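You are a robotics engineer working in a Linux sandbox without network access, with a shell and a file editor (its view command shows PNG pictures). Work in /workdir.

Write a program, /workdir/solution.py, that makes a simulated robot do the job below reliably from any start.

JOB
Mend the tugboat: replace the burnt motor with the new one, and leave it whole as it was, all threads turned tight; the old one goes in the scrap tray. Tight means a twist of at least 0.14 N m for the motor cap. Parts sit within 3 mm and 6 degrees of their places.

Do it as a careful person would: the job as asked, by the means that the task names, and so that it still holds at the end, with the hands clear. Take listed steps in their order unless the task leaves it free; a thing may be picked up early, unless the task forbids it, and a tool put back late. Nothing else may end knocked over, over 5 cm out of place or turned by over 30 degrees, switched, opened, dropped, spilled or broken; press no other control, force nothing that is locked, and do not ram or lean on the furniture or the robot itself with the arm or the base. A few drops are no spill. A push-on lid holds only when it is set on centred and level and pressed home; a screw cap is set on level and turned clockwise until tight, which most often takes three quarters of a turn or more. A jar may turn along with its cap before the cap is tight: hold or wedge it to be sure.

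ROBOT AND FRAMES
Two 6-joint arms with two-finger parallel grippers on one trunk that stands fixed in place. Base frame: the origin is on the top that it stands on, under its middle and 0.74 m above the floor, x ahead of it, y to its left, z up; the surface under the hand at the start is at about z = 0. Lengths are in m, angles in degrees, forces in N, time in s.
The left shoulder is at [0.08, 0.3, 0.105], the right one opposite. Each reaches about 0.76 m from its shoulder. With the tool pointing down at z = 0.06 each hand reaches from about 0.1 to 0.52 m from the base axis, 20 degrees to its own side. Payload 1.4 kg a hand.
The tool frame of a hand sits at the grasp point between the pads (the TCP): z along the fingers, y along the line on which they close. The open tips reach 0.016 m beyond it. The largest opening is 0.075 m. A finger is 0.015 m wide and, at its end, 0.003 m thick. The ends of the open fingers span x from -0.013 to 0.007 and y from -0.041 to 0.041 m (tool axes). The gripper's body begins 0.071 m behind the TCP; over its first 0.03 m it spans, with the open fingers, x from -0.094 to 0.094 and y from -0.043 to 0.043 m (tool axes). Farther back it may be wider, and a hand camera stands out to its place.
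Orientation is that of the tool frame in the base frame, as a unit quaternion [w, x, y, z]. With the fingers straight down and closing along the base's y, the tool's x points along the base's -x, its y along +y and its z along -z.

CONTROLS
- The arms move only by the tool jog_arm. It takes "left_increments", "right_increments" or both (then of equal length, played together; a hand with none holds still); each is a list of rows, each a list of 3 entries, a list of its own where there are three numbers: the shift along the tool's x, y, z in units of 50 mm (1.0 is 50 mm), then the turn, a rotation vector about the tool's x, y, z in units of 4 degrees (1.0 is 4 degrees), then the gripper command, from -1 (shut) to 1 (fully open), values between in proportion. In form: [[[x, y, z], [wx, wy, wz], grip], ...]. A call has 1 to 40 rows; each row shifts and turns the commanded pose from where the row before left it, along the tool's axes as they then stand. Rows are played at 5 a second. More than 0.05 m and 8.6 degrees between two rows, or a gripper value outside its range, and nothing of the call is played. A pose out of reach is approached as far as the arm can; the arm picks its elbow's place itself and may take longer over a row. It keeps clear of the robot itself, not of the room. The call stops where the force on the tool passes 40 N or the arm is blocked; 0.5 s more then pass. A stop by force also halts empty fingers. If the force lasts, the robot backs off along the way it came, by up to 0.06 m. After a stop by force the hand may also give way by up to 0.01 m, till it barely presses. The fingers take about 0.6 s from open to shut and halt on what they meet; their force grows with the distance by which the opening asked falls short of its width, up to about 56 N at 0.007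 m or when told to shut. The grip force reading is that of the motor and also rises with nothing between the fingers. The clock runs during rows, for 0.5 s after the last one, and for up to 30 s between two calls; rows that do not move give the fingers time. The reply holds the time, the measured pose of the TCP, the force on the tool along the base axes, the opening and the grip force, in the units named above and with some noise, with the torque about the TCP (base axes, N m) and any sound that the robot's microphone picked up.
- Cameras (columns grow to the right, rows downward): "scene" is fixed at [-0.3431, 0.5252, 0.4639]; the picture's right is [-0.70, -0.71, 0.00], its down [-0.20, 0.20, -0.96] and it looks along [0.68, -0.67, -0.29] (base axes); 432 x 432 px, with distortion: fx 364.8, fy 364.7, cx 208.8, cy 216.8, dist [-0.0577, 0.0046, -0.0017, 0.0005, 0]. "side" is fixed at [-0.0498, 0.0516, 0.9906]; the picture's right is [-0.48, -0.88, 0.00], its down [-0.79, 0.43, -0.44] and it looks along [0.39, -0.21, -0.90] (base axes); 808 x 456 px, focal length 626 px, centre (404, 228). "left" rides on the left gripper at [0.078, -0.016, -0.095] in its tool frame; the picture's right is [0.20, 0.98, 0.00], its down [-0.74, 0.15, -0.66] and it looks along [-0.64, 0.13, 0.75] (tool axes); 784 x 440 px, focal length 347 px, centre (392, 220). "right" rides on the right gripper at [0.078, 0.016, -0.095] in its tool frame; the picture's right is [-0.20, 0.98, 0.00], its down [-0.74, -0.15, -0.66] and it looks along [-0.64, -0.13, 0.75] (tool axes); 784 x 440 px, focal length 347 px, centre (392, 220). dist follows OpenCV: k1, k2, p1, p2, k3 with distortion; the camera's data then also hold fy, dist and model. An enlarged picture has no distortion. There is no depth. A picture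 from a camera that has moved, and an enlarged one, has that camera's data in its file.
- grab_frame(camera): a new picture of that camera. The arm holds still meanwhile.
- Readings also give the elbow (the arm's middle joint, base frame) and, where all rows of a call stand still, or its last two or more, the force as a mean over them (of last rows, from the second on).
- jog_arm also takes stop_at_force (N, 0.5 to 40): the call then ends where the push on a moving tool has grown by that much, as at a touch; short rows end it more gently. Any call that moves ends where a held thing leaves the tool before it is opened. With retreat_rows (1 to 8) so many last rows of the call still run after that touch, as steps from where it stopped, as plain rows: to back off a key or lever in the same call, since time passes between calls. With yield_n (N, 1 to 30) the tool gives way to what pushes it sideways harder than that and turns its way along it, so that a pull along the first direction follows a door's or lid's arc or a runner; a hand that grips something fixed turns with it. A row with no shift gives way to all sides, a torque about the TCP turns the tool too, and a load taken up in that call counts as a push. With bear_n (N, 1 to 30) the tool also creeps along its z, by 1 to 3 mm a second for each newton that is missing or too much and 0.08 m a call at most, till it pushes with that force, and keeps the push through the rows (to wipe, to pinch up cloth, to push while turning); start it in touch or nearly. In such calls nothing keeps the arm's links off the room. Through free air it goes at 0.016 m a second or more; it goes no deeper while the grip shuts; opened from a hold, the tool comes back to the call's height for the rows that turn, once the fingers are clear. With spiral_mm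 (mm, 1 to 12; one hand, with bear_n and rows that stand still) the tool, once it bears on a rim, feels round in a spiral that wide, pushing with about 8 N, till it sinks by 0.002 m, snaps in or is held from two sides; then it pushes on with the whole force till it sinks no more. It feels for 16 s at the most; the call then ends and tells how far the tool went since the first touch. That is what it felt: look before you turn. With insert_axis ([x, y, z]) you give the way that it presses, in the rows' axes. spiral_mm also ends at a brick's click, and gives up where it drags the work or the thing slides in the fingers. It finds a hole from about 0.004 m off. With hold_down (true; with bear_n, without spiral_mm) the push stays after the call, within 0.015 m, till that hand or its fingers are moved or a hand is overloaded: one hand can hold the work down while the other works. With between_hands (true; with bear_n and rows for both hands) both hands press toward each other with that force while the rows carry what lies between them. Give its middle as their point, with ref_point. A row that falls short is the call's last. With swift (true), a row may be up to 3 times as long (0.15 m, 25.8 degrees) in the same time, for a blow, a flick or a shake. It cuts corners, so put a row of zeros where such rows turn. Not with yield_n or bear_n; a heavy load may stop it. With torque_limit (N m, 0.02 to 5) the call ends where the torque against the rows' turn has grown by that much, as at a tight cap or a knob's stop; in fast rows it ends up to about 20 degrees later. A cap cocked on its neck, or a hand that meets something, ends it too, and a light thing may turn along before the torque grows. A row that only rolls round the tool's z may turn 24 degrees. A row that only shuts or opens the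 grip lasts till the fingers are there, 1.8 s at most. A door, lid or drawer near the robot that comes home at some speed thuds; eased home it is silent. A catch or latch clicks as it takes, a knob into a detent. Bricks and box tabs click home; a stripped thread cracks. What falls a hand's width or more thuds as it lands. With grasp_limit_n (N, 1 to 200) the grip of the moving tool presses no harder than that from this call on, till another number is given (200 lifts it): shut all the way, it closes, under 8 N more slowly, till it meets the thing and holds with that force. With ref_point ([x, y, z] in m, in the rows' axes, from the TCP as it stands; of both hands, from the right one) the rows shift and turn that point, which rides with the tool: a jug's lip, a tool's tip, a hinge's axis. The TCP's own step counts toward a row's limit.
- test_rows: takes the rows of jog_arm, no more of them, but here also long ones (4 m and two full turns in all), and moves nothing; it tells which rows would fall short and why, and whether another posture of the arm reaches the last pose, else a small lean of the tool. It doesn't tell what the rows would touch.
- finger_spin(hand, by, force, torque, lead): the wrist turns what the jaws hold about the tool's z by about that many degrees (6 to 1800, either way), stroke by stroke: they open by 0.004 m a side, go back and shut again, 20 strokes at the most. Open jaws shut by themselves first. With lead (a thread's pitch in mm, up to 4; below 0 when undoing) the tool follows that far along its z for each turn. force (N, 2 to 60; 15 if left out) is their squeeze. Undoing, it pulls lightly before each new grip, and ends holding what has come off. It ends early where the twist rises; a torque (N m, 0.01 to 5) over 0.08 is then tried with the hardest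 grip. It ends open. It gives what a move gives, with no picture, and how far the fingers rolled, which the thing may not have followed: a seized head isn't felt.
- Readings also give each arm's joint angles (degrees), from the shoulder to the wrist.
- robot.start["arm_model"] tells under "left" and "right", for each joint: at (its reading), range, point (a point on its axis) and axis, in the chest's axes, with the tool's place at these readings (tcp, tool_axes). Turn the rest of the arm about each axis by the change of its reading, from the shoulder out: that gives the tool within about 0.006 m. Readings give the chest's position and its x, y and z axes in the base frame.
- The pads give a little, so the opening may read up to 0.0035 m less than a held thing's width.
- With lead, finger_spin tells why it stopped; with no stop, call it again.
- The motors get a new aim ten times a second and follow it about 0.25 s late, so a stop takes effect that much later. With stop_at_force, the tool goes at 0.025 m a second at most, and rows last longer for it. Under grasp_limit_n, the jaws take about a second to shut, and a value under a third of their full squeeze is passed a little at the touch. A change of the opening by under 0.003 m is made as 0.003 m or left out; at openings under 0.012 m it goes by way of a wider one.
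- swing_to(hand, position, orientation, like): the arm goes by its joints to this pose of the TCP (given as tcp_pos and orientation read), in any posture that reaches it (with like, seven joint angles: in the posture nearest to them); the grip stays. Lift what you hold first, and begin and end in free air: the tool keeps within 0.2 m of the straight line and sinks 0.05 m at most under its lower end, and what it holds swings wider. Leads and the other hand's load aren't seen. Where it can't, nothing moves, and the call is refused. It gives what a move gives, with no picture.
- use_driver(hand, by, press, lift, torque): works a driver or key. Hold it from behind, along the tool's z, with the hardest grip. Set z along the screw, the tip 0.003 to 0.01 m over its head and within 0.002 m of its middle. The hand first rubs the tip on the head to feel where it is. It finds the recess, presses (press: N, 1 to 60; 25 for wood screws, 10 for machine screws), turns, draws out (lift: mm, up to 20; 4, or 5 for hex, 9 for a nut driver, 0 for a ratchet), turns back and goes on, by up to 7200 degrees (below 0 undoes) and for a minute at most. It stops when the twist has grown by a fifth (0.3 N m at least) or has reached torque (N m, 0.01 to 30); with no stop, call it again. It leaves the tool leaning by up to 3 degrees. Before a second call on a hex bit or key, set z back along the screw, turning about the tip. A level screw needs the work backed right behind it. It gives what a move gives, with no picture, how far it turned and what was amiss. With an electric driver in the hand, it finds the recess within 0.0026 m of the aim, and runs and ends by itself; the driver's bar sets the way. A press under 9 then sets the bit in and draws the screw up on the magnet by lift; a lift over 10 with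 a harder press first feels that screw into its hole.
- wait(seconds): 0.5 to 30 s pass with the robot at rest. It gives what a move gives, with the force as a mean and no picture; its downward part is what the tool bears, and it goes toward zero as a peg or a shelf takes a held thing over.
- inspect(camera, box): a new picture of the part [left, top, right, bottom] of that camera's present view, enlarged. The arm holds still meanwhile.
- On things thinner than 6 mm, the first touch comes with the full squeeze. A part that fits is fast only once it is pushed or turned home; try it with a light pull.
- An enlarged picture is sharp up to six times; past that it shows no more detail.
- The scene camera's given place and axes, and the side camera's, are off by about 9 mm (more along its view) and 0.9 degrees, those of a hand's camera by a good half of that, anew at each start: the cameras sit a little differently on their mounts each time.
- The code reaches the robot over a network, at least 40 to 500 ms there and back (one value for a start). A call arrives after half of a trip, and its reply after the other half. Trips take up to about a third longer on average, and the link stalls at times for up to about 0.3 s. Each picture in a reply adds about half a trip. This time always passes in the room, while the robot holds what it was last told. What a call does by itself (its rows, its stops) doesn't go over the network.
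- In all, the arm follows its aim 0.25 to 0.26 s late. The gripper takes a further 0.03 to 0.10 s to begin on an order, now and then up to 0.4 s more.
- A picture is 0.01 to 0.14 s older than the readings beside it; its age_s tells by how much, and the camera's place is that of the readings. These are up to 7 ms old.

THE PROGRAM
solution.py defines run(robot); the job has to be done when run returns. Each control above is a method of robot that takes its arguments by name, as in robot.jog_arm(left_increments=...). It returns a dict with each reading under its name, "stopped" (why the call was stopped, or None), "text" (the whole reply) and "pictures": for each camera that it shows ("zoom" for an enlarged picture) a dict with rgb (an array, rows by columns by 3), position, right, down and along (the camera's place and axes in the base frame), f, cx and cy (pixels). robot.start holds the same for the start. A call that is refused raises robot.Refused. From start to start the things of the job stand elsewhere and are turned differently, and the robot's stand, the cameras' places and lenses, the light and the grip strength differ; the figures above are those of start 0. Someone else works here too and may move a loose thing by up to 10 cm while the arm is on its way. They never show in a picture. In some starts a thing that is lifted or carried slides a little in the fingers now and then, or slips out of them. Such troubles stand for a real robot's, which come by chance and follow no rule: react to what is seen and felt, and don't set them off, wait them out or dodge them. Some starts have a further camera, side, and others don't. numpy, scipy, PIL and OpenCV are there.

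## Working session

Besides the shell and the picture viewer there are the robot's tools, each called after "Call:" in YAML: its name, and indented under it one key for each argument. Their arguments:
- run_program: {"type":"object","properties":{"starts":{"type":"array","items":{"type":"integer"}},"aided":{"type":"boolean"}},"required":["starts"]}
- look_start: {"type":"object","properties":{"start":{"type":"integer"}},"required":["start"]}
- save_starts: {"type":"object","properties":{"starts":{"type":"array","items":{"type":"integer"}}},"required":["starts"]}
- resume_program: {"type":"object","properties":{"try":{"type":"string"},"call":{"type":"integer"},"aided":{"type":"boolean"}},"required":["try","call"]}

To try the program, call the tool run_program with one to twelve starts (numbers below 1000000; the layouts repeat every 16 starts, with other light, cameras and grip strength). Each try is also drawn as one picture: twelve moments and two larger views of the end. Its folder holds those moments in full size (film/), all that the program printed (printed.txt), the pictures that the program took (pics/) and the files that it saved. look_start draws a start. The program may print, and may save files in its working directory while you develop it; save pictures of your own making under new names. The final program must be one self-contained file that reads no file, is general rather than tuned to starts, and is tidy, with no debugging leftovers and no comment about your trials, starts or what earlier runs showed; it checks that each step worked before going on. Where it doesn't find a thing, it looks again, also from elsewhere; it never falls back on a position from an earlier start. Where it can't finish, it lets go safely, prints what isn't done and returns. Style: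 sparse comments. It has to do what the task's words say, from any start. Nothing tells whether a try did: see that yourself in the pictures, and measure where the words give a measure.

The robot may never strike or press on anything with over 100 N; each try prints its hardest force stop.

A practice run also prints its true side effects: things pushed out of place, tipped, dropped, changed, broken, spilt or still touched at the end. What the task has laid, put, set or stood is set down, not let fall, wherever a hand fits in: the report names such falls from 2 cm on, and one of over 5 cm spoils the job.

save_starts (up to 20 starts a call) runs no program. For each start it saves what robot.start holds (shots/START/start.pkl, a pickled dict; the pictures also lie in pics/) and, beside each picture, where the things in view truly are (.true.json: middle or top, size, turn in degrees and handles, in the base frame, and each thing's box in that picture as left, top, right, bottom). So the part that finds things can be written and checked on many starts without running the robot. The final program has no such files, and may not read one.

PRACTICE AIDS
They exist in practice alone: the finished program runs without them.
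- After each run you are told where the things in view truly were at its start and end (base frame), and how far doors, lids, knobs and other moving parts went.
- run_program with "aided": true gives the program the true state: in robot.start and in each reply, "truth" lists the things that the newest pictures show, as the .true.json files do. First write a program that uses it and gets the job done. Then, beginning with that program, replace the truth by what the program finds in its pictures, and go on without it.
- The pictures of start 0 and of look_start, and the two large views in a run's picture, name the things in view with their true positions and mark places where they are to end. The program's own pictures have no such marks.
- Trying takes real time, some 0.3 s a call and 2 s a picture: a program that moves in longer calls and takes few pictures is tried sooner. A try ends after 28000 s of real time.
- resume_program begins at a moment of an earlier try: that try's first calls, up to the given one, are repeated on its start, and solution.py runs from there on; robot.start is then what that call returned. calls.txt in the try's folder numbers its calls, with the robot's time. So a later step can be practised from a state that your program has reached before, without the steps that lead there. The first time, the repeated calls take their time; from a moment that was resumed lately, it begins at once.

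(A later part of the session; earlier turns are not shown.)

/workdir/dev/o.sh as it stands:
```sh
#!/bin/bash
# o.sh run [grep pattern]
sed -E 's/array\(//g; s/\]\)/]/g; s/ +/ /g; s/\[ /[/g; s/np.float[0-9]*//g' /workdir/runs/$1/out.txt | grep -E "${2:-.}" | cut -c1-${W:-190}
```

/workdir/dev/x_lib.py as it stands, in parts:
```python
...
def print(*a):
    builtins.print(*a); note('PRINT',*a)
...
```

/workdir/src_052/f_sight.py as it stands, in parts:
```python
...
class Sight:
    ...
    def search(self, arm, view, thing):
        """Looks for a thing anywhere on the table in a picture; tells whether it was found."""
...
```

View /tmp/a.png

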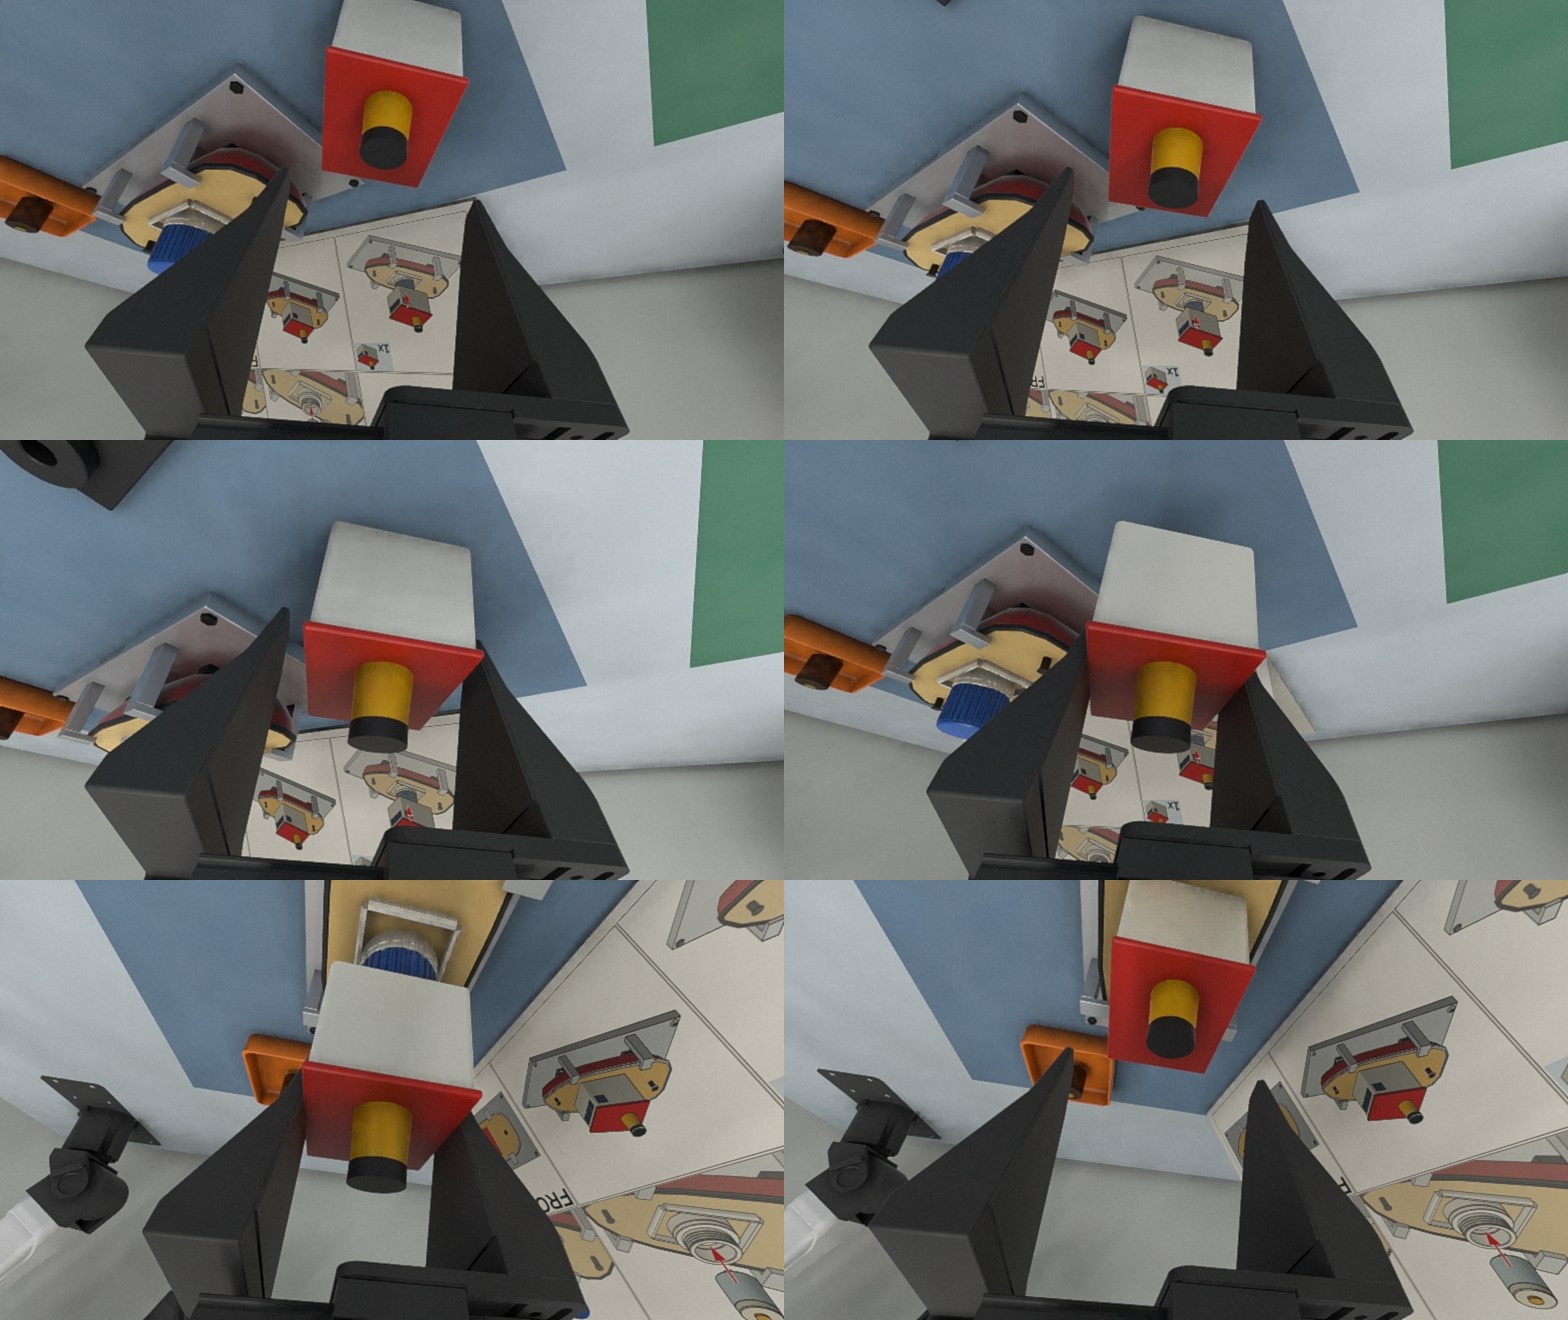

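```bash
cd /workdir; awk '{printf "%s:%s%s ", $1, substr($4,1,1), ($4=="jog_arm"? sprintf("%.1f",$2-t):""); t=$2}' runs/053_start156/calls.txt | fold -w 200; echo; W=120 dev/o.sh 054_start156 | grep -E "STEP|choose|stroke "
```

```text
1:g 2:j5.4 3:g 4:g 5:j5.3 6:g 7:j5.0 8:g 9:i 10:i 11:j5.1 12:j4.7 13:g 14:j4.0 15:g 16:j2.0 17:j9.5 18:j1.8 19:g 20:g 21:j2.2 22:g 23:g 24:j2.5 25:g 26:g 27:j2.9 28:g 29:g 30:j2.3 31:g 32:g 33:j2.4 34
:g 35:g 36:j2.5 37:j3.0 38:g 39:j5.5 40:g 41:g 42:j2.5 43:j2.0 44:j1.4 45:j2.8 46:g 47:j1.9 48:j6.9 49:g 50:i 51:j2.2 52:g 53:i 54:j2.4 55:g 56:i 57:j2.4 58:j9.0 59:j1.2 60:j1.5 61:j1.3 62:j8.9 63:j1.
2 64:j2.2 65:g 66:i 67:j2.2 68:g 69:i 70:j2.4 71:j8.8 72:j1.2 73:j1.5 74:j1.4 75:j8.8 76:j1.3 77:j2.2 78:g 79:i 80:j2.2 81:g 82:i 83:j2.5 84:j8.8 85:j1.2 86:j1.4 87:j1.4 88:j9.0 89:j1.2 90:j2.0 91:g 9
2:i 93:j2.4 94:j8.8 95:j1.2 96:j1.8 97:j1.4 98:j1.4 99:j8.8 100:j1.2 101:j2.2 102:g 103:i 104:j2.3 105:g 106:i 107:j2.4 108:j8.8 109:j1.1 110:j1.9 111:j1.3 112:j1.6 113:j8.8 114:j1.2 115:j2.2 116:g 11
7:i 118:j2.4 119:j8.8 120:j1.2 121:j1.8 122:j2.2 123:i 124:j6.4 125:g 126:i 127:j2.3 128:j1.8 129:j1.1 130:j2.4 131:i 132:j1.9 133:j5.0 134:j6.8 135:g 136:j1.7 137:j2.4 138:j1.7 139:j4.4 140:g 141:j1.
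8 142:j2.4 143:j1.6 144:j3.7 145:g 146:i 147:j2.8 148:g 149:i 150:j2.5 151:g 152:i 153:j2.4 154:g 155:i 156:j2.5 157:g 158:i 159:j2.2 160:g 161:i 162:j2.4 163:g 164:i 165:j2.2 166:g 167:i 168:j2.5 169
:j2.4 170:i 171:j7.1 172:g 173:i 174:j2.3 175:j1.7 176:j1.4 177:j2.5 178:i 179:j1.7 180:j6.6 181:i 182:j2.3 183:i 184:j2.4 185:i 186:j2.3 187:i 188:j2.5 189:i 190:j2.3 191:i 192:j2.2 193:i 194:j3.0 19
5:j2.4 196:i 197:j5.8 198:g 199:i 200:j2.5 201:g 202:i 203:j2.3 204:g 205:i 206:j2.2 207:g 208:i 209:j2.0 210:g 211:i 212:j2.2 213:g 214:i 215:j1.7 216:g 217:i 218:j1.7 219:j2.4 220:g 221:i 222:j1.8 2
23:j5.9 224:j4.9 225:i 226:j2.2 227:i 228:j2.4 229:i 230:j2.5 231:j2.6 232:i 233:j5.7 234:g 235:i 236:j2.2 237:g 238:i 239:j2.2 240:g 241:i 242:j2.1 243:g 244:i 245:j2.0 246:g 247:i 248:j2.0 249:g 250
:i 251:j1.8 252:g 253:i 254:j1.6 255:j2.4 256:g 257:i 258:j1.7 259:j6.3 260:g 261:i 262:j2.2 263:g 264:i 265:j2.5 266:g 267:i 268:j2.3 269:g 270:i 271:j2.3 272:g 273:i 274:j2.2 275:g 276:i 277:j2.2 27
8:g 279:i 280:j2.2 281:g 282:i 283:j2.6 284:g 285:i 286:j2.4 287:j2.6 288:j2.7 289:j2.6 290:j2.5 291:j2.5 292:j2.4 293:j1.4 294:j1.4 295:j8.9 296:j1.3 297:j2.2 298:g 299:i 300:j2.2 301:g 302:i 303:j2.
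5 304:j2.5 305:j2.7 306:j2.6 307:j2.6 308:j2.4 309:j2.4 310:j1.4 311:j1.4 312:j8.9 313:j1.2 314:j2.2 315:g 316:i 317:j2.2 318:g 319:i 320:j3.4 321:j2.6 322:j2.6 323:j2.6 324:j2.7 325:j2.4 326:j2.4 327
:j1.5 328:j1.5 329:j8.8 330:j1.2 331:j2.2 332:g 333:i 334:j2.3 335:j2.7 336:j2.6 337:j2.5 338:j2.6 339:j2.5 340:j2.3 341:j1.4 342:j1.4 343:j8.9 344:j1.3 345:j2.2 346:g 347:i 348:j2.3 349:g 350:i 351:j
2.4 352:j2.6 353:j2.6 354:j2.6 355:j2.6 356:j2.5 357:j2.4 358:j1.4 359:j1.4 360:j8.9 361:j1.3 362:j2.1 363:g 364:i 365:j2.3 366:g 367:i 368:j2.4 369:g 370:i 371:j3.3 372:j2.6 373:j2.6 374:j2.6 375:j2.
6 376:j1.5 377:j2.3 378:g 379:i 380:j1.6 381:j4.7 382:g 383:j2.5 384:g 385:j2.9 386:g 387:j2.5 388:j3.1 389:g 390:j5.2 391:g 392:g 393:j2.3 394:g 395:g 396:j2.8 397:g 398:g 399:j2.1 400:g 401:g 402:j1
.8 403:g 404:g 405:j1.7 406:j1.4 407:j1.4 408:j1.4 409:j1.4 410:j1.4 411:j2.8 412:g 413:g 414:j5.8 
[0] STEP find the boat, the tray and the new motor
[15] STEP take the cabin off
[15] choose cabin left 0 0 1.1 0.8 192
[43] STEP take the cap off
[43] stroke 4.1 left -20.0 [320 515]
[125] STEP put the burnt motor in the tray
[125] choose burnt motor right 10 1 1.7 1.3 25
[156] STEP put the new motor in
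[156] choose new motor right 7 0 1.5 0.5 1
[223] STEP screw the cap on tight
[223] choose cap left 15 0 2.1 1.2 1
[258] stroke 4.1 left -20.0 [320 515]
[371] STEP put the cabin back
[371] choose cabin left 0 0 1.1 0.3 1
```

```bash
cd /workdir; ls runs/053_start156/pics | grep png | tr '\n' ' ' | fold -w 200 | head -8; W=170 dev/o.sh 054_start156 | sed -n '/STEP put the burnt/,/STEP put the new/p'; W=170 dev/o.sh 054_start156 | sed -n '1,/STEP take the cabin/p'
```

```text
000_left.png 000_right.png 000_scene.png 000_side.png 001_right.png 004_right.png 005_left.png 008_left.png 011_right.png 012_zoom.png 013_zoom.png 018_left.png 021_left.png 026_left.png 027_left.png 
030_left.png 031_left.png 033_left.png 034_left.png 037_left.png 038_left.png 040_left.png 041_left.png 044_left.png 045_left.png 049_left.png 052_left.png 053_left.png 059_left.png 064_left.png 065_z
oom.png 067_left.png 068_zoom.png 071_left.png 072_zoom.png 083_left.png 084_zoom.png 086_left.png 087_zoom.png 099_left.png 100_zoom.png 102_left.png 103_zoom.png 115_left.png 116_zoom.png 128_left.p
ng 129_zoom.png 131_left.png 132_zoom.png 144_left.png 145_zoom.png 152_zoom.png 154_left.png 155_zoom.png 161_zoom.png 166_right.png 171_right.png 177_right.png 178_zoom.png 180_right.png 181_zoom.pn
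g 183_right.png 184_zoom.png 186_right.png 187_zoom.png 190_right.png 191_zoom.png 193_right.png 194_zoom.png 196_right.png 197_zoom.png 199_right.png 200_zoom.png 203_zoom.png 206_right.png 207_zoom.
png 212_zoom.png 215_zoom.png 218_zoom.png 220_zoom.png 222_zoom.png 224_zoom.png 226_zoom.png 228_zoom.png 231_zoom.png 234_right.png 235_zoom.png 237_right.png 238_zoom.png 240_right.png 241_zoom.pn
g 243_right.png 244_zoom.png 246_right.png 247_zoom.png 249_right.png 250_zoom.png 252_right.png 253_zoom.png 257_right.png 258_zoom.png 262_zoom.png 264_zoom.png 266_zoom.png 270_zoom.png 272_left.pn
g 273_zoom.png 275_left.png 276_zoom.png 278_left.png 279_zoom.png 281_left.png 282_zoom.png 284_left.png 285_zoom.png 288_left.png 289_zoom.png 291_left.png 292_zoom.png 295_left.png 296_zoom.png 299
[125] STEP put the burnt motor in the tray
[125] real 291 cpu 22
[125] choose burnt motor right 10 1 1.7 1.3 25
[129] see boat 0.7 314 [23.5 11.9 -2. -22.3 -28.8 21. ]
[130] measure burnt motor 0.79 96 [0.1 -0. -0. -3.9 0.6 -0.1]
[132] see boat 0.79 384 [0.3 -0.8 -0.6 -2.3 -0. 1.4]
[133] measure burnt motor 0.8 96 [-0.1 0.1 0. 3.8 -1.3 0.4]
[133] steer burnt motor [-0.36 0.4 -2.98] 0.3
[135] see boat 0.77 443 [0.1 0.2 0.3 0.6 -0.8 -0.4]
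[136] measure burnt motor 0.85 98 [-0.1 0.1 0.1 1. -0.2 0.4]
[136] steer burnt motor [-1.35 -0.24 -0.43] 0.2
[138] see boat 0.77 454 [-0.2 -0.2 -0.1 -1.5 0.2 0.7]
[139] measure burnt motor 0.84 98 [0.1 -0. -0.1 -1. -0.3 -0.3]
[139] steer burnt motor [-0.37 0.36 2.32] 0.3
[141] see boat 0.77 457 [0.2 0.2 0.2 0.5 0.2 -0.4]
[142] measure burnt motor 0.84 98 [0. -0.1 0. 0.2 1.7 -0.2]
[142] steer burnt motor [0.94 1.11 2.99] 0.4
[144] see boat 0.77 449 [0.2 -0. 0.2 0.4 -0.6 0.6]
[145] measure burnt motor 0.84 98 [0. 0.1 0. 2. -2.7 -0.1]
[145] steer burnt motor [0.09 0.56 1.23] 0.3
[146] clasp burnt motor 0.0226 0.0241
[148] measure burnt motor 0.89 150 [-0.1 0.1 -2. -2.1 -4.6 -2.6]
[148] target burnt motor 0.9 [330.73 -91.37 4.45]
[150] see tray 0.91 132 [-2. -3.3 -2.2 34.2 2.3 -2.1]
[151] measure burnt motor 0.88 147 [0.1 0.1 -0.1 1.9 -0.8 -2.6]
[153] set burnt motor [-2.88 -0.92 0.38 -3.9 16.27 -2.59] [-0.4 1.2 7.1]
[156] see burnt motor 0.82 168 [0.6 -0.1 0.8 8.9 7.5 2.6]
[156] STEP put the new motor in
[0] STEP find the boat, the tray and the new motor
[0] real 0 cpu 1
[8] eye right 0.8 154 [-5.48 -5.7 1.02 -2.92 0.78 3.4 ]
[8] search boat [(0.1, [387., 73.]), (0.05, [469., -96.]), (0.04, [300., -84.])]
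[8] try boat 0.82 214
[8] see boat 0.82 214 [-25.2 -0.4 -13.7 -40.3 -7.8 13.8]
[8] search tray [(0.31, [331., -89.])]
[9] try tray 0.9 169
[9] see tray 0.9 169 [1. 7.3 1.5 2. 13.3 -243.4]
[9] search new motor [(0.25, [216., 20.]), (0.2, [77., 210.]), (0.2, [293., -120.]), (0.18, [487., -124.]), (0.17, [437., -13.]), (0.16, [37., 204.]), (0.14, [499., 71.])
[10] try new motor 0.89 176
[10] shade new motor 0.95077866
[10] see new motor 0.89 176 [0.3 -1.1 3. 7.2 7.9 -11.9]
[13] eye left 0.81 151 [-9.52 -2.65 3.66 -2.87 -4.79 -0.49]
[13] see boat 0.95 294 [10.7 0.4 -7.2 -14.9 7.5 -15.4]
[13] look [0.34 0.28 0. ] left 0.1 [22. -9. 99. 85. 113. -104.]
[15] see boat 0.95 87 [-1.4 -0.6 -3.4 -11.4 -5. 7.3]
[15] clutter [[[-198.0, -140.0], [-128.0, -140.0], [-128.0, -102.0], [-198.0, -102.0]]]
[15] leaflet [9.24 105.6 ] [-0.4 0.4]
[15] STEP take the cabin off
```

```bash
cd /workdir; python3 - <<'E'
import cv2,numpy as np
ims=[cv2.imread(f'runs/053_start156/pics/{n}_right.png') for n in ('011',166,171,177)]
cv2.imwrite('/tmp/a.png',np.vstack([np.hstack(ims[i:i+2]) for i in (0,2)]))
E
cat dev/dbg.py; for r in runs/04[67]_* runs/05[12]_*; do grep -H "see boat" $r/out.txt | python3 -c "
import sys,re
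for l in sys.stdin:
    m=re.search(r'\[(\d+)\] see boat (\S+) (\d+) \[(.*)\]',l); v=[float(x) for x in m.group(4).split()]
    if int(m.group(1))>24 and (v[0]**2+v[1]**2+v[2]**2)**.5>14: print(l.strip()[5:])
"; grep -H "unseen boat" $r/out.txt; done
```

```text
import json,pickle,glob,os,time,warnings
KEEP=[]; QUIET=False
def note(*a,keep=None):
    if keep is not None: KEEP.append(keep); del KEEP[:-30]
    elif not QUIET: print(*a)
for _n in sorted(glob.glob('/workdir/src/[a-y]_*.py')): exec(compile(open(_n).read(),_n,'exec'))
from PIL import Image
np.set_printoptions(precision=2,suppress=True,linewidth=200,legacy='1.25')
warnings.simplefilter('ignore')
def load_run(d):
    d=d if os.path.isdir(d) else '/workdir/runs/'+d
    log=pickle.load(open(d+'/log.pkl','rb'))
    files=sorted((f for f in glob.glob(d+'/pics/*.png') if not os.path.basename(f).startswith('000')),key=lambda f:int(os.path.basename(f).split('_')[0]))
    n=sum(len(l['r']['pictures']) for l in log); files=files[-n:]
    out=[];last=None;k=0
    for l in log:
        if 'left_tcp_pos' in l['r']: last=l['r']
        for c,p in l['r']['pictures'].items():
            p=dict(p); p['file']=files[k]; k+=1
            out.append((l,last,p))
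    return log,out
def rgb(p): return np.array(Image.open(p['file']).convert('RGB'))
def paint(view,scale=1):
    o=(np.clip(view.img/np.percentile(view.img,99),0,1)**0.8*255).astype('uint8')
    return cv2.resize(o,None,fx=scale,fy=scale,interpolation=cv2.INTER_CUBIC)
def draw(k,width=None):
    fit,view,outline,good=k; scale=(width or view.size[0])/view.size[0]; o=paint(view,scale)
    for p,g in zip(view.pixels(apply(fit.T,outline.points)),good):
        cv2.circle(o,tuple(((p+0.5)*scale*16-8).astype(int)),16,(0,255,0) if g else (255,0,255),-1,cv2.LINE_AA,4)
    return o
def wire(o,view,scene,scale=1,col=(0,255,255)):
    for s,T in scene:
        P=apply(T,s.v)
        if P[:,2].min()<0.001: continue
        hull=cv2.convexHull(((view.pixels(P)+0.5)*scale-0.5).astype('f4'))
        cv2.polylines(o,[(hull*16).astype('i4')],True,col,1,cv2.LINE_AA,4)
def sheet(ims,cols,out='/tmp/a.png'):
    h=max(i.shape[0] for i in ims);w=max(i.shape[1] for i in ims)
    M=np.zeros((h*((len(ims)+cols-1)//cols),w*cols,3),'uint8')
    for k,i in enumerate(ims): M[h*(k//cols):h*(k//cols)+i.shape[0],w*(k%cols):w*(k%cols)+i.shape[1]]=i
    Image.fromarray(M).save(out)
def truth(n):
    out={}
    for f in glob.glob(f'/workdir/shots/{n}/pics/*.true.json'):
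        for t in json.load(open(f))['things']: out[t['name']]=t
    return out
class Fake:
    def __init__(s,start): s.start=start; s.Refused=Exception
def restore(j,d):
    every=j.things+j.arms; at=lambda i: None if i is None else every[i]
    for a,x in zip(j.arms,d['arms']): a.__dict__.update(x); a.load=at(x['load'])
    for t,(on,local,last) in zip(j.things,d['things']): t.on,t.local,t.last=at(on),local,last
    j.doubt,j.busy,j.fixtures=d['doubt'],at(d['busy']),[(Solid(v*1000),T) for v,T in d['fixtures']]
    j.boat.model=j.boat.hull if d.get('open',j.cabin.on is not j.boat or j.old.on is not j.boat) else Boat().model
    if 'seen' in d: j.chart.seen,j.chart.bare=d['seen'],d['bare']
def job_of(run):
    st=pickle.load(open('/workdir/shots/1/start.pkl','rb'))
    fs=sorted(glob.glob(f'/workdir/runs/{run}/state*.pkl'),key=lambda f:int(f.split('state')[-1][:-4]))
    d=pickle.load(open(fs[-1],'rb')); st['arm_model']=d['model']
    j=Job(Fake(st)); restore(j,d); return j
def at_call(j,pics,n,but=()):
    l,last,p=[x for x in pics if x[0]['n']==n][0]
    restore(j,l['state']); arm=[a for a in j.arms if a.side==l['kw']['camera']][0]
    view=View(np.float32(rgb(p))*arm.gain,p['f'],np.array([p['cx'],p['cy']])-0.5)
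    return arm,view
def plot(series,w=520,h=380,title=''):
    o=np.full((h,w,3),255,'uint8'); X=np.concatenate([s[0] for s in series]); Y=np.concatenate([s[1] for s in series])
    x0,x1,y0,y1=X.min(),X.max()+1e-9,Y.min(),Y.max()+1e-9
    px=lambda x,y:(int(35+(x-x0)/(x1-x0)*(w-45)),int(h-20-(y-y0)/(y1-y0)*(h-40)))
    for lo,hi,ax in((x0,x1,0),(y0,y1,1)):
        st=10**np.floor(np.log10((hi-lo)/3)); st*=5 if (hi-lo)/st>20 else 2 if (hi-lo)/st>10 else 1
        for t in np.arange(np.ceil(lo/st),hi/st)*st:
            a,b=(px(t,y0),px(t,y1)) if ax==0 else (px(x0,t),px(x1,t)); cv2.line(o,a,b,(220,220,220),1)
            cv2.putText(o,f'{t:.3g}',(a[0]-10,h-5) if ax==0 else (0,a[1]+4),0,0.35,(0,0,0),1,cv2.LINE_AA)
    for k,s in enumerate(series):
        col=[(0,0,200),(220,0,0),(0,150,0),(200,120,0),(150,0,150),(0,150,150)][k%6]; P=[px(x,y) for x,y in zip(*s[:2])]
        for p in P: cv2.circle(o,p,2,col,-1,cv2.LINE_AA)
        if len(s)>2: cv2.polylines(o,[np.array(P)],False,col,1,cv2.LINE_AA)
    cv2.putText(o,title,(45,14),0,0.5,(0,0,0),1,cv2.LINE_AA); return o
runs/046_start101/out.txt:[44] unseen boat 0.94 17
runs/046_start101/out.txt:[180] unseen boat 0.0 0
runs/046_start104/out.txt:[129] unseen boat 0.0 0
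runs/046_start105/out.txt:[29] unseen boat 0.93 14
runs/046_start105/out.txt:[108] unseen boat 1.0 12
runs/046_start106/out.txt:[30] unseen boat 0.92 24
runs/046_start107/out.txt:[151] unseen boat 1.0 14
046_start108/out.txt:[131] see boat 0.71 353 [ 25.2  15.7  -2.  -22.1 -28.3   9.3]
runs/046_start109/out.txt:[146] unseen boat 0.0 0
runs/047_start110/out.txt:[140] unseen boat 0.0 0
runs/047_start112/out.txt:[12] unseen boat 0.79 119
runs/047_start112/out.txt:[139] unseen boat 0.0 0
runs/047_start113/out.txt:[124] unseen boat 0.0 0
runs/047_start113/out.txt:[166] unseen boat 0.0 0
runs/047_start114/out.txt:[134] unseen boat 0.0 0
runs/047_start120/out.txt:[123] unseen boat 0.0 0
runs/047_start121/out.txt:[32] unseen boat 0.93 14
runs/047_start121/out.txt:[123] unseen boat 0.0 0
runs/051_start122/out.txt:[30] unseen boat 0.94 33
051_start124/out.txt:[131] see boat 0.73 345 [ 24.9  13.9  -2.5 -23.8 -30.5  21.8]
runs/051_start124/out.txt:[31] unseen boat 0.48 195
runs/051_start125/out.txt:[144] unseen boat 0.0 0
runs/051_start126/out.txt:[12] unseen boat 0.79 138
runs/051_start126/out.txt:[144] unseen boat 0.0 0
runs/051_start127/out.txt:[34] unseen boat 0.5 116
runs/051_start127/out.txt:[128] unseen boat 0.9 19
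runs/051_start128/out.txt:[14] unseen boat 0.59 78
runs/051_start128/out.txt:[126] unseen boat 0.0 0
runs/051_start129/out.txt:[138] unseen boat 0.0 0
runs/051_start129/out.txt:[180] unseen boat 0.0 0
runs/051_start130/out.txt:[133] unseen boat 0.0 0
runs/051_start136/out.txt:[32] unseen boat 0.71 22
runs/051_start136/out.txt:[336] unseen boat 0.0 0
runs/051_start152/out.txt:[135] unseen boat 0.0 0
runs/052_start133/out.txt:[32] unseen boat 0.87 13
runs/052_start137/out.txt:[32] unseen boat 0.88 14
runs/052_start137/out.txt:[120] unseen boat 0.0 0
runs/052_start141/out.txt:[167] unseen boat 0.0 0
runs/052_start142/out.txt:[125] unseen boat 0.0 0
runs/052_start143/out.txt:[137] unseen boat 0.67 16
runs/052_start144/out.txt:[14] unseen boat 0.75 120
runs/052_start144/out.txt:[129] unseen boat 0.0 0
runs/052_start144/out.txt:[199] unseen boat 0.91 32
runs/052_start144/out.txt:[215] unseen boat 0.49 223
```

View /tmp/a.png

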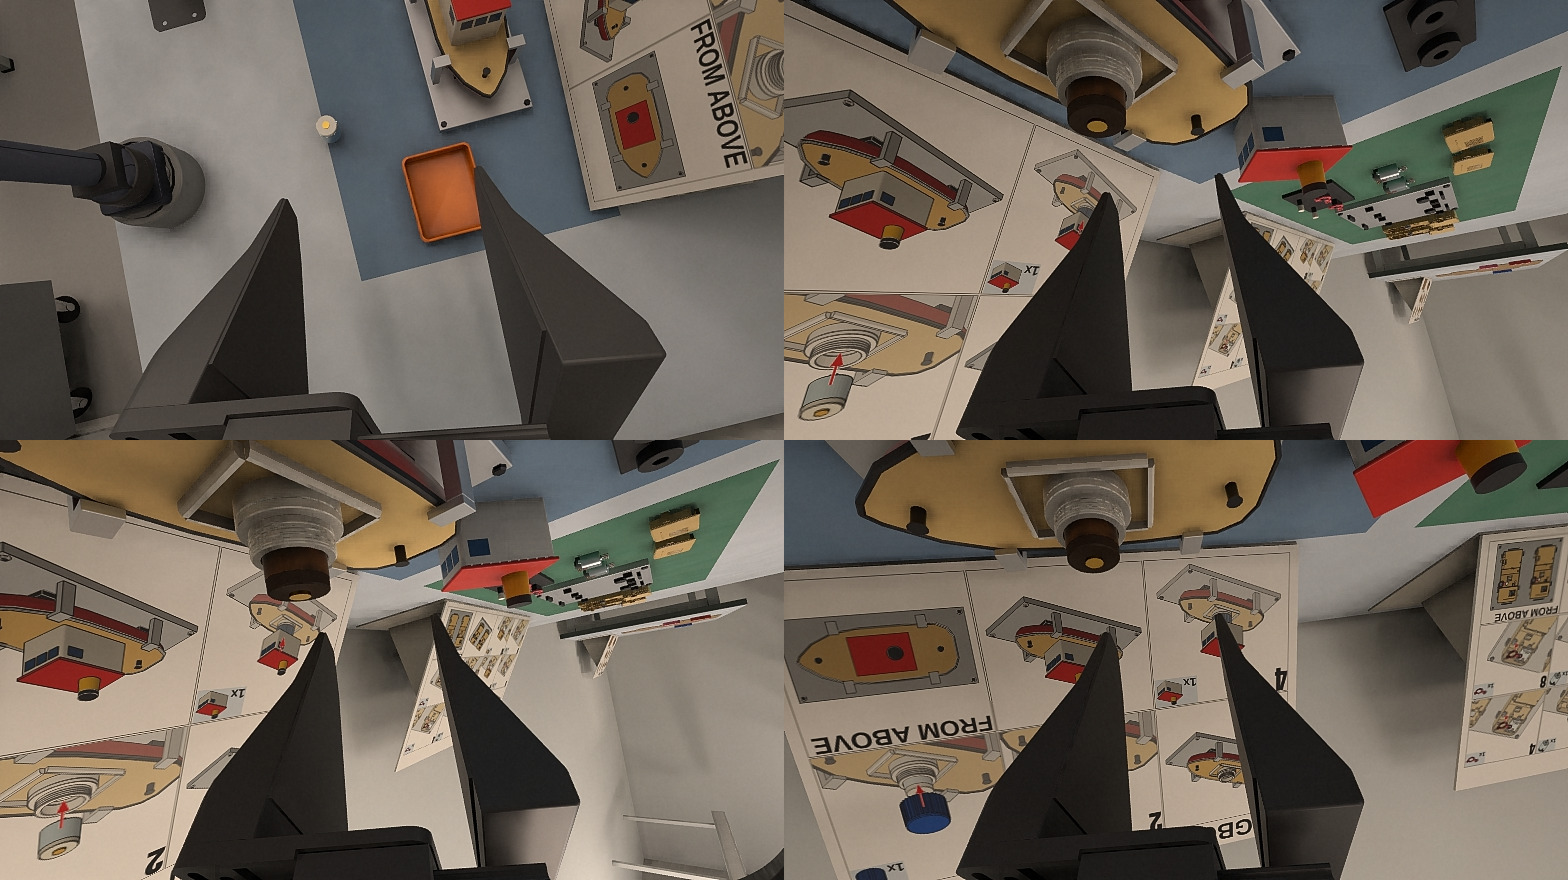

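```bash
cd /workdir; cat > solution.py <<'E'
def run(robot):
    print(robot.start['stopped'], robot.start['text'][:900])
E
```

```text
(no output)
```

Call:
resume_program:
  try: "053_start156"
  call: 402

```text
start 156: the program ran to its end; ended at 773 s after 0 calls; force stops 1, the hardest at 40 N; side effects: tug cabin is still touched; picture: runs/055_start156/film.png
truly, at the start (base frame, m): new motor middle [0.215, 0.01, 0.018], turned 7.0 degrees; boat cabin middle [0.397, 0.09, 0.08], turned -90.0 degrees; scrap tray top [0.327, -0.095, 0.004], turned -90.0 degrees; motor stand middle [0.277, 0.25, 0.006], turned -90.0 degrees; drive link middle [0.424, 0.482, 0.017], turned -90.0 degrees; push pin middle [0.457, 0.481, 0.017], turned -90.0 degrees; drive motor middle [0.344, 0.48, 0.008], turned -94.0 degrees; drive cover middle [0.267, 0.44, 0.006], turned -87.0 degrees; scrap tray middle [0.327, -0.095, 0.011], turned -90.0 degrees; link stand middle [0.437, 0.508, 0.009], turned -90.0 degrees; drive link middle [0.424, 0.536, 0.017], turned -90.0 degrees; push pin middle [0.457, 0.535, 0.017], turned -90.0 degrees; drive motor middle [0.344, 0.54, 0.008], turned -84.0 degrees; drive cover middle [0.267, 0.53, 0.006], turned -94.0 degrees; leaflet middle [0.596, 0.045, 0.133], turned -95.0 degrees; leaflet middle [0.631, 0.68, 0.133], turned -90.0 degrees
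truly, at the end (base frame, m): new motor middle [0.397, 0.09, 0.063], turned -7.0 degrees; boat cabin middle [0.397, 0.09, 0.081], turned -90.0 degrees; burnt motor middle [0.33, -0.098, 0.022], turned -105.0 degrees; scrap tray top [0.327, -0.095, 0.004], turned -90.0 degrees; leaflet middle [0.596, 0.045, 0.133], turned -95.0 degrees; motor stand middle [0.277, 0.25, 0.006], turned -90.0 degrees; scrap tray middle [0.327, -0.095, 0.011], turned -90.0 degrees; drive cover middle [0.267, 0.44, 0.006], turned -87.0 degrees; drive link middle [0.424, 0.482, 0.017], turned -90.0 degrees; drive motor middle [0.344, 0.48, 0.008], turned -94.0 degrees; push pin middle [0.457, 0.481, 0.017], turned -90.0 degrees; link stand middle [0.437, 0.508, 0.009], turned -90.0 degrees; drive link middle [0.424, 0.536, 0.017], turned -90.0 degrees; push pin middle [0.457, 0.535, 0.017], turned -90.0 degrees
None time: 773.1
left_tcp_pos: [0.3966, 0.0942, 0.084]
left_orientation: [0.133, 0.682, 0.71, -0.113]
left_ft_force: [3.6, -1.5, 8.8]
left_mean force: [2.59, -2.1, 8.15]
left_wrist_torque: [0.24, 0.2, 0.04]
left_gripper_width: 0.0525
left_grip_force: 30.1
left_joint angles: [29.8, 21.4, 0.0, 87.7, 58.9, 73.8, -56.1]
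left_elbow: [0.161, 0.2422, 0.3509]
right_tcp_pos: [0.2225, -0.2991, 0.2159]
right_orientation: [0.2, 0.0, 0.98, 0.002]
right_ft_force: [-0.2, -0.3, 0.5]
right_mean force: [-0.11, -0.44, -0.09]
right_wrist_torque: [0.02, 0.03, 0.0]
right_gripper_width: 0.0417
right_grip_force: 0.1
right_joint angles: [0.2, -30.2, 0.0, 105.3, 81.7, 89.9, 0.2]
right_elbow: [-0.0529, -0.3, 0.3329]
left joints allow a turn about the tool's z of: [60.0, -180.0]
chest position: [0.0001, 0.0001, 0.1049]
chest axes: [[1.0, 0.0, 0.0001], [0.0, 1.0, 0.0], [-0.0001, 0.0, 1.0]]
stops so far: 1, the hardest at
```

```bash
cd /workdir; wc -l solution.py final_053.py; head -3 solution.py; ls runs | tail -4; diff -r src src_052 && echo src-unchanged; tail -3 runs/055_start156/printed.txt
```

```text
    2 solution.py
 1513 final_053.py
 1515 total
def run(robot):
    print(robot.start['stopped'], robot.start['text'][:900])
053_start156
053_start157
054_start156
055_start156
src-unchanged
chest position: [0.0001, 0.0001, 0.1049]
chest axes: [[1.0, 0.0, 0.0001], [0.0, 1.0, 0.0], [-0.0001, 0.0, 1.0]]
stops so far: 1, the hardest at
```

```bash
cd /workdir; cat > solution.py <<'E'
def run(robot):
    t = robot.start['text']
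    print(robot.start['stopped'], [l for l in t.split('\n') if 'stop' in l or 'ft_force' in l or 'tcp_pos' in l])
E
```

```text
(no output)
```

Call:
resume_program:
  try: "053_start156"
  call: 194

```text
start 156: the program ran to its end; ended at 405 s after 0 calls; force stops 1, the hardest at 40 N; side effects: tug motor is still touched; picture: runs/056_start156/film.png
truly, at the start (base frame, m): new motor middle [0.215, 0.01, 0.018], turned 7.0 degrees; boat cabin middle [0.397, 0.09, 0.08], turned -90.0 degrees; scrap tray top [0.327, -0.095, 0.004], turned -90.0 degrees; motor stand middle [0.277, 0.25, 0.006], turned -90.0 degrees; drive link middle [0.424, 0.482, 0.017], turned -90.0 degrees; push pin middle [0.457, 0.481, 0.017], turned -90.0 degrees; drive motor middle [0.344, 0.48, 0.008], turned -94.0 degrees; drive cover middle [0.267, 0.44, 0.006], turned -87.0 degrees; scrap tray middle [0.327, -0.095, 0.011], turned -90.0 degrees; link stand middle [0.437, 0.508, 0.009], turned -90.0 degrees; drive link middle [0.424, 0.536, 0.017], turned -90.0 degrees; push pin middle [0.457, 0.535, 0.017], turned -90.0 degrees; drive motor middle [0.344, 0.54, 0.008], turned -84.0 degrees; drive cover middle [0.267, 0.53, 0.006], turned -94.0 degrees; leaflet middle [0.596, 0.045, 0.133], turned -95.0 degrees; leaflet middle [0.631, 0.68, 0.133], turned -90.0 degrees
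truly, at the end (base frame, m): new motor middle [0.215, 0.01, 0.018], turned 7.0 degrees; motor cap middle [0.248, 0.172, 0.015], turned -23.0 degrees; boat cabin middle [0.385, 0.271, 0.036], turned -46.0 degrees; burnt motor middle [0.33, -0.098, 0.022], turned -105.0 degrees; scrap tray top [0.327, -0.095, 0.004], turned -90.0 degrees; scrap tray middle [0.327, -0.095, 0.011], turned -90.0 degrees; motor stand middle [0.277, 0.25, 0.006], turned -90.0 degrees; drive cover middle [0.267, 0.44, 0.006], turned -87.0 degrees; drive motor middle [0.344, 0.48, 0.008], turned -94.0 degrees; drive cover middle [0.267, 0.53, 0.006], turned -94.0 degrees; drive link middle [0.424, 0.482, 0.017], turned -90.0 degrees; drive motor middle [0.344, 0.54, 0.008], turned -84.0 degrees; push pin middle [0.457, 0.481, 0.017], turned -90.0 degrees; link stand middle [0.437, 0.508, 0.009], turned -90.0 degrees; drive link middle [0.424, 0.536, 0.017], turned -90.0 degrees; leaflet middle [0.596, 0.045, 0.133], turned -95.0 degrees
None ['left_tcp_pos: [0.2213, 0.2996, 0.2173]', 'left_ft_force: [0.1, 0.7, 0.0]', 'right_tcp_pos: [0.2221, -0.0004, 0.0359]', 'right_ft_force: [0.5, 0.4, 0.5]', 'stops so far: 1, the hardest at 40 N']
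```

Call:
resume_program:
  try: "053_start156"
  call: 144

```text
start 156: the program ran to its end; ended at 330 s after 0 calls; force stops 1, the hardest at 40 N; side effects: none; picture: runs/057_start156/film.png
truly, at the start (base frame, m): new motor middle [0.215, 0.01, 0.018], turned 7.0 degrees; boat cabin middle [0.397, 0.09, 0.08], turned -90.0 degrees; scrap tray top [0.327, -0.095, 0.004], turned -90.0 degrees; motor stand middle [0.277, 0.25, 0.006], turned -90.0 degrees; drive link middle [0.424, 0.482, 0.017], turned -90.0 degrees; push pin middle [0.457, 0.481, 0.017], turned -90.0 degrees; drive motor middle [0.344, 0.48, 0.008], turned -94.0 degrees; drive cover middle [0.267, 0.44, 0.006], turned -87.0 degrees; scrap tray middle [0.327, -0.095, 0.011], turned -90.0 degrees; link stand middle [0.437, 0.508, 0.009], turned -90.0 degrees; drive link middle [0.424, 0.536, 0.017], turned -90.0 degrees; push pin middle [0.457, 0.535, 0.017], turned -90.0 degrees; drive motor middle [0.344, 0.54, 0.008], turned -84.0 degrees; drive cover middle [0.267, 0.53, 0.006], turned -94.0 degrees; leaflet middle [0.596, 0.045, 0.133], turned -95.0 degrees; leaflet middle [0.631, 0.68, 0.133], turned -90.0 degrees
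truly, at the end (base frame, m): new motor middle [0.215, 0.01, 0.018], turned 7.0 degrees; motor cap middle [0.248, 0.172, 0.015], turned -23.0 degrees; boat cabin middle [0.385, 0.271, 0.036], turned -46.0 degrees; burnt motor middle [0.397, 0.09, 0.063], turned -90.0 degrees; scrap tray top [0.327, -0.095, 0.004], turned -90.0 degrees; motor stand middle [0.277, 0.25, 0.006], turned -90.0 degrees; leaflet middle [0.596, 0.045, 0.133], turned -95.0 degrees; scrap tray middle [0.327, -0.095, 0.011], turned -90.0 degrees; drive cover middle [0.267, 0.44, 0.006], turned -87.0 degrees; drive motor middle [0.344, 0.48, 0.008], turned -94.0 degrees; drive cover middle [0.267, 0.53, 0.006], turned -94.0 degrees; drive link middle [0.424, 0.482, 0.017], turned -90.0 degrees; drive motor middle [0.344, 0.54, 0.008], turned -84.0 degrees; push pin middle [0.457, 0.481, 0.017], turned -90.0 degrees; link stand middle [0.437, 0.508, 0.009], turned -90.0 degrees; drive link middle [0.424, 0.536, 0.017], turned -90.0 degrees
None ['left_tcp_pos: [0.2209, 0.2999, 0.2179]', 'left_ft_force: [-0.3, 0.5, 0.1]', 'right_tcp_pos: [0.3859, 0.1032, 0.1325]', 'right_ft_force: [-5.2, -9.8, -5.0]', 'stops so far: 1, the hardest at 40 N']
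```

Call:
resume_program:
  try: "053_start156"
  call: 134

```text
start 156: the program ran to its end; ended at 310 s after 0 calls; force stops 1, the hardest at 40 N; side effects: none; picture: runs/058_start156/film.png
truly, at the start (base frame, m): new motor middle [0.215, 0.01, 0.018], turned 7.0 degrees; boat cabin middle [0.397, 0.09, 0.08], turned -90.0 degrees; scrap tray top [0.327, -0.095, 0.004], turned -90.0 degrees; motor stand middle [0.277, 0.25, 0.006], turned -90.0 degrees; drive link middle [0.424, 0.482, 0.017], turned -90.0 degrees; push pin middle [0.457, 0.481, 0.017], turned -90.0 degrees; drive motor middle [0.344, 0.48, 0.008], turned -94.0 degrees; drive cover middle [0.267, 0.44, 0.006], turned -87.0 degrees; scrap tray middle [0.327, -0.095, 0.011], turned -90.0 degrees; link stand middle [0.437, 0.508, 0.009], turned -90.0 degrees; drive link middle [0.424, 0.536, 0.017], turned -90.0 degrees; push pin middle [0.457, 0.535, 0.017], turned -90.0 degrees; drive motor middle [0.344, 0.54, 0.008], turned -84.0 degrees; drive cover middle [0.267, 0.53, 0.006], turned -94.0 degrees; leaflet middle [0.596, 0.045, 0.133], turned -95.0 degrees; leaflet middle [0.631, 0.68, 0.133], turned -90.0 degrees
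truly, at the end (base frame, m): new motor middle [0.215, 0.01, 0.018], turned 7.0 degrees; motor cap middle [0.248, 0.172, 0.015], turned -23.0 degrees; boat cabin middle [0.385, 0.271, 0.036], turned -46.0 degrees; burnt motor middle [0.397, 0.09, 0.063], turned -90.0 degrees; scrap tray top [0.327, -0.095, 0.004], turned -90.0 degrees; motor stand middle [0.277, 0.25, 0.006], turned -90.0 degrees; leaflet middle [0.596, 0.045, 0.133], turned -95.0 degrees; scrap tray middle [0.327, -0.095, 0.011], turned -90.0 degrees; drive cover middle [0.267, 0.44, 0.006], turned -87.0 degrees; drive motor middle [0.344, 0.48, 0.008], turned -94.0 degrees; drive cover middle [0.267, 0.53, 0.006], turned -94.0 degrees; drive link middle [0.424, 0.482, 0.017], turned -90.0 degrees; drive motor middle [0.344, 0.54, 0.008], turned -84.0 degrees; push pin middle [0.457, 0.481, 0.017], turned -90.0 degrees; link stand middle [0.437, 0.508, 0.009], turned -90.0 degrees; drive link middle [0.424, 0.536, 0.017], turned -90.0 degrees
None ['left_tcp_pos: [0.2208, 0.2999, 0.2183]', 'left_ft_force: [-0.4, 0.4, 0.1]', 'right_tcp_pos: [0.385, 0.0965, 0.1206]', 'right_ft_force: [-2.7, -4.4, -2.3]', 'stops so far: 1, the hardest at 40 N']
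```

Call:
resume_program:
  try: "053_start156"
  call: 57

```text
start 156: the program ran to its end; ended at 110 s after 0 calls; force stops 0; side effects: tug cap is still touched; picture: runs/059_start156/film.png
truly, at the start (base frame, m): new motor middle [0.215, 0.01, 0.018], turned 7.0 degrees; boat cabin middle [0.397, 0.09, 0.08], turned -90.0 degrees; scrap tray top [0.327, -0.095, 0.004], turned -90.0 degrees; motor stand middle [0.277, 0.25, 0.006], turned -90.0 degrees; drive link middle [0.424, 0.482, 0.017], turned -90.0 degrees; push pin middle [0.457, 0.481, 0.017], turned -90.0 degrees; drive motor middle [0.344, 0.48, 0.008], turned -94.0 degrees; drive cover middle [0.267, 0.44, 0.006], turned -87.0 degrees; scrap tray middle [0.327, -0.095, 0.011], turned -90.0 degrees; link stand middle [0.437, 0.508, 0.009], turned -90.0 degrees; drive link middle [0.424, 0.536, 0.017], turned -90.0 degrees; push pin middle [0.457, 0.535, 0.017], turned -90.0 degrees; drive motor middle [0.344, 0.54, 0.008], turned -84.0 degrees; drive cover middle [0.267, 0.53, 0.006], turned -94.0 degrees; leaflet middle [0.596, 0.045, 0.133], turned -95.0 degrees; leaflet middle [0.631, 0.68, 0.133], turned -90.0 degrees
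truly, at the end (base frame, m): new motor middle [0.215, 0.01, 0.018], turned 7.0 degrees; motor cap middle [0.397, 0.09, 0.071], turned -90.0 degrees; boat cabin middle [0.385, 0.271, 0.036], turned -46.0 degrees; scrap tray top [0.327, -0.095, 0.004], turned -90.0 degrees; leaflet middle [0.596, 0.045, 0.133], turned -95.0 degrees; motor stand middle [0.277, 0.25, 0.006], turned -90.0 degrees; scrap tray middle [0.327, -0.095, 0.011], turned -90.0 degrees; drive cover middle [0.267, 0.44, 0.006], turned -87.0 degrees; drive link middle [0.424, 0.482, 0.017], turned -90.0 degrees; push pin middle [0.457, 0.481, 0.017], turned -90.0 degrees; drive motor middle [0.344, 0.48, 0.008], turned -94.0 degrees; link stand middle [0.437, 0.508, 0.009], turned -90.0 degrees; drive link middle [0.424, 0.536, 0.017], turned -90.0 degrees
None ['left_tcp_pos: [0.3975, 0.0906, 0.0795]', 'left_ft_force: [-1.1, 1.2, 0.3]', 'right_tcp_pos: [0.2207, -0.2987, 0.218]', 'right_ft_force: [-0.7, -0.2, -0.3]']
```

Call:
resume_program:
  try: "053_start156"
  call: 110

```text
start 156: the program ran to its end; ended at 248 s after 0 calls; force stops 0; side effects: tug cap is still touched; picture: runs/060_start156/film.png
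truly, at the start (base frame, m): new motor middle [0.215, 0.01, 0.018], turned 7.0 degrees; boat cabin middle [0.397, 0.09, 0.08], turned -90.0 degrees; scrap tray top [0.327, -0.095, 0.004], turned -90.0 degrees; motor stand middle [0.277, 0.25, 0.006], turned -90.0 degrees; drive link middle [0.424, 0.482, 0.017], turned -90.0 degrees; push pin middle [0.457, 0.481, 0.017], turned -90.0 degrees; drive motor middle [0.344, 0.48, 0.008], turned -94.0 degrees; drive cover middle [0.267, 0.44, 0.006], turned -87.0 degrees; scrap tray middle [0.327, -0.095, 0.011], turned -90.0 degrees; link stand middle [0.437, 0.508, 0.009], turned -90.0 degrees; drive link middle [0.424, 0.536, 0.017], turned -90.0 degrees; push pin middle [0.457, 0.535, 0.017], turned -90.0 degrees; drive motor middle [0.344, 0.54, 0.008], turned -84.0 degrees; drive cover middle [0.267, 0.53, 0.006], turned -94.0 degrees; leaflet middle [0.596, 0.045, 0.133], turned -95.0 degrees; leaflet middle [0.631, 0.68, 0.133], turned -90.0 degrees
truly, at the end (base frame, m): new motor middle [0.215, 0.01, 0.018], turned 7.0 degrees; motor cap middle [0.397, 0.09, 0.076], turned 164.0 degrees; boat cabin middle [0.385, 0.271, 0.036], turned -46.0 degrees; scrap tray top [0.327, -0.095, 0.004], turned -90.0 degrees; leaflet middle [0.596, 0.045, 0.133], turned -95.0 degrees; scrap tray middle [0.327, -0.095, 0.011], turned -90.0 degrees; motor stand middle [0.277, 0.25, 0.006], turned -90.0 degrees; drive cover middle [0.267, 0.44, 0.006], turned -87.0 degrees; drive link middle [0.424, 0.482, 0.017], turned -90.0 degrees; drive motor middle [0.344, 0.48, 0.008], turned -94.0 degrees; push pin middle [0.457, 0.481, 0.017], turned -90.0 degrees; link stand middle [0.437, 0.508, 0.009], turned -90.0 degrees
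None ['left_tcp_pos: [0.3977, 0.0856, 0.0859]', 'left_ft_force: [-7.3, 5.8, -8.9]', 'right_tcp_pos: [0.2212, -0.299, 0.2184]', 'right_ft_force: [-0.3, -0.2, 0.4]']
```

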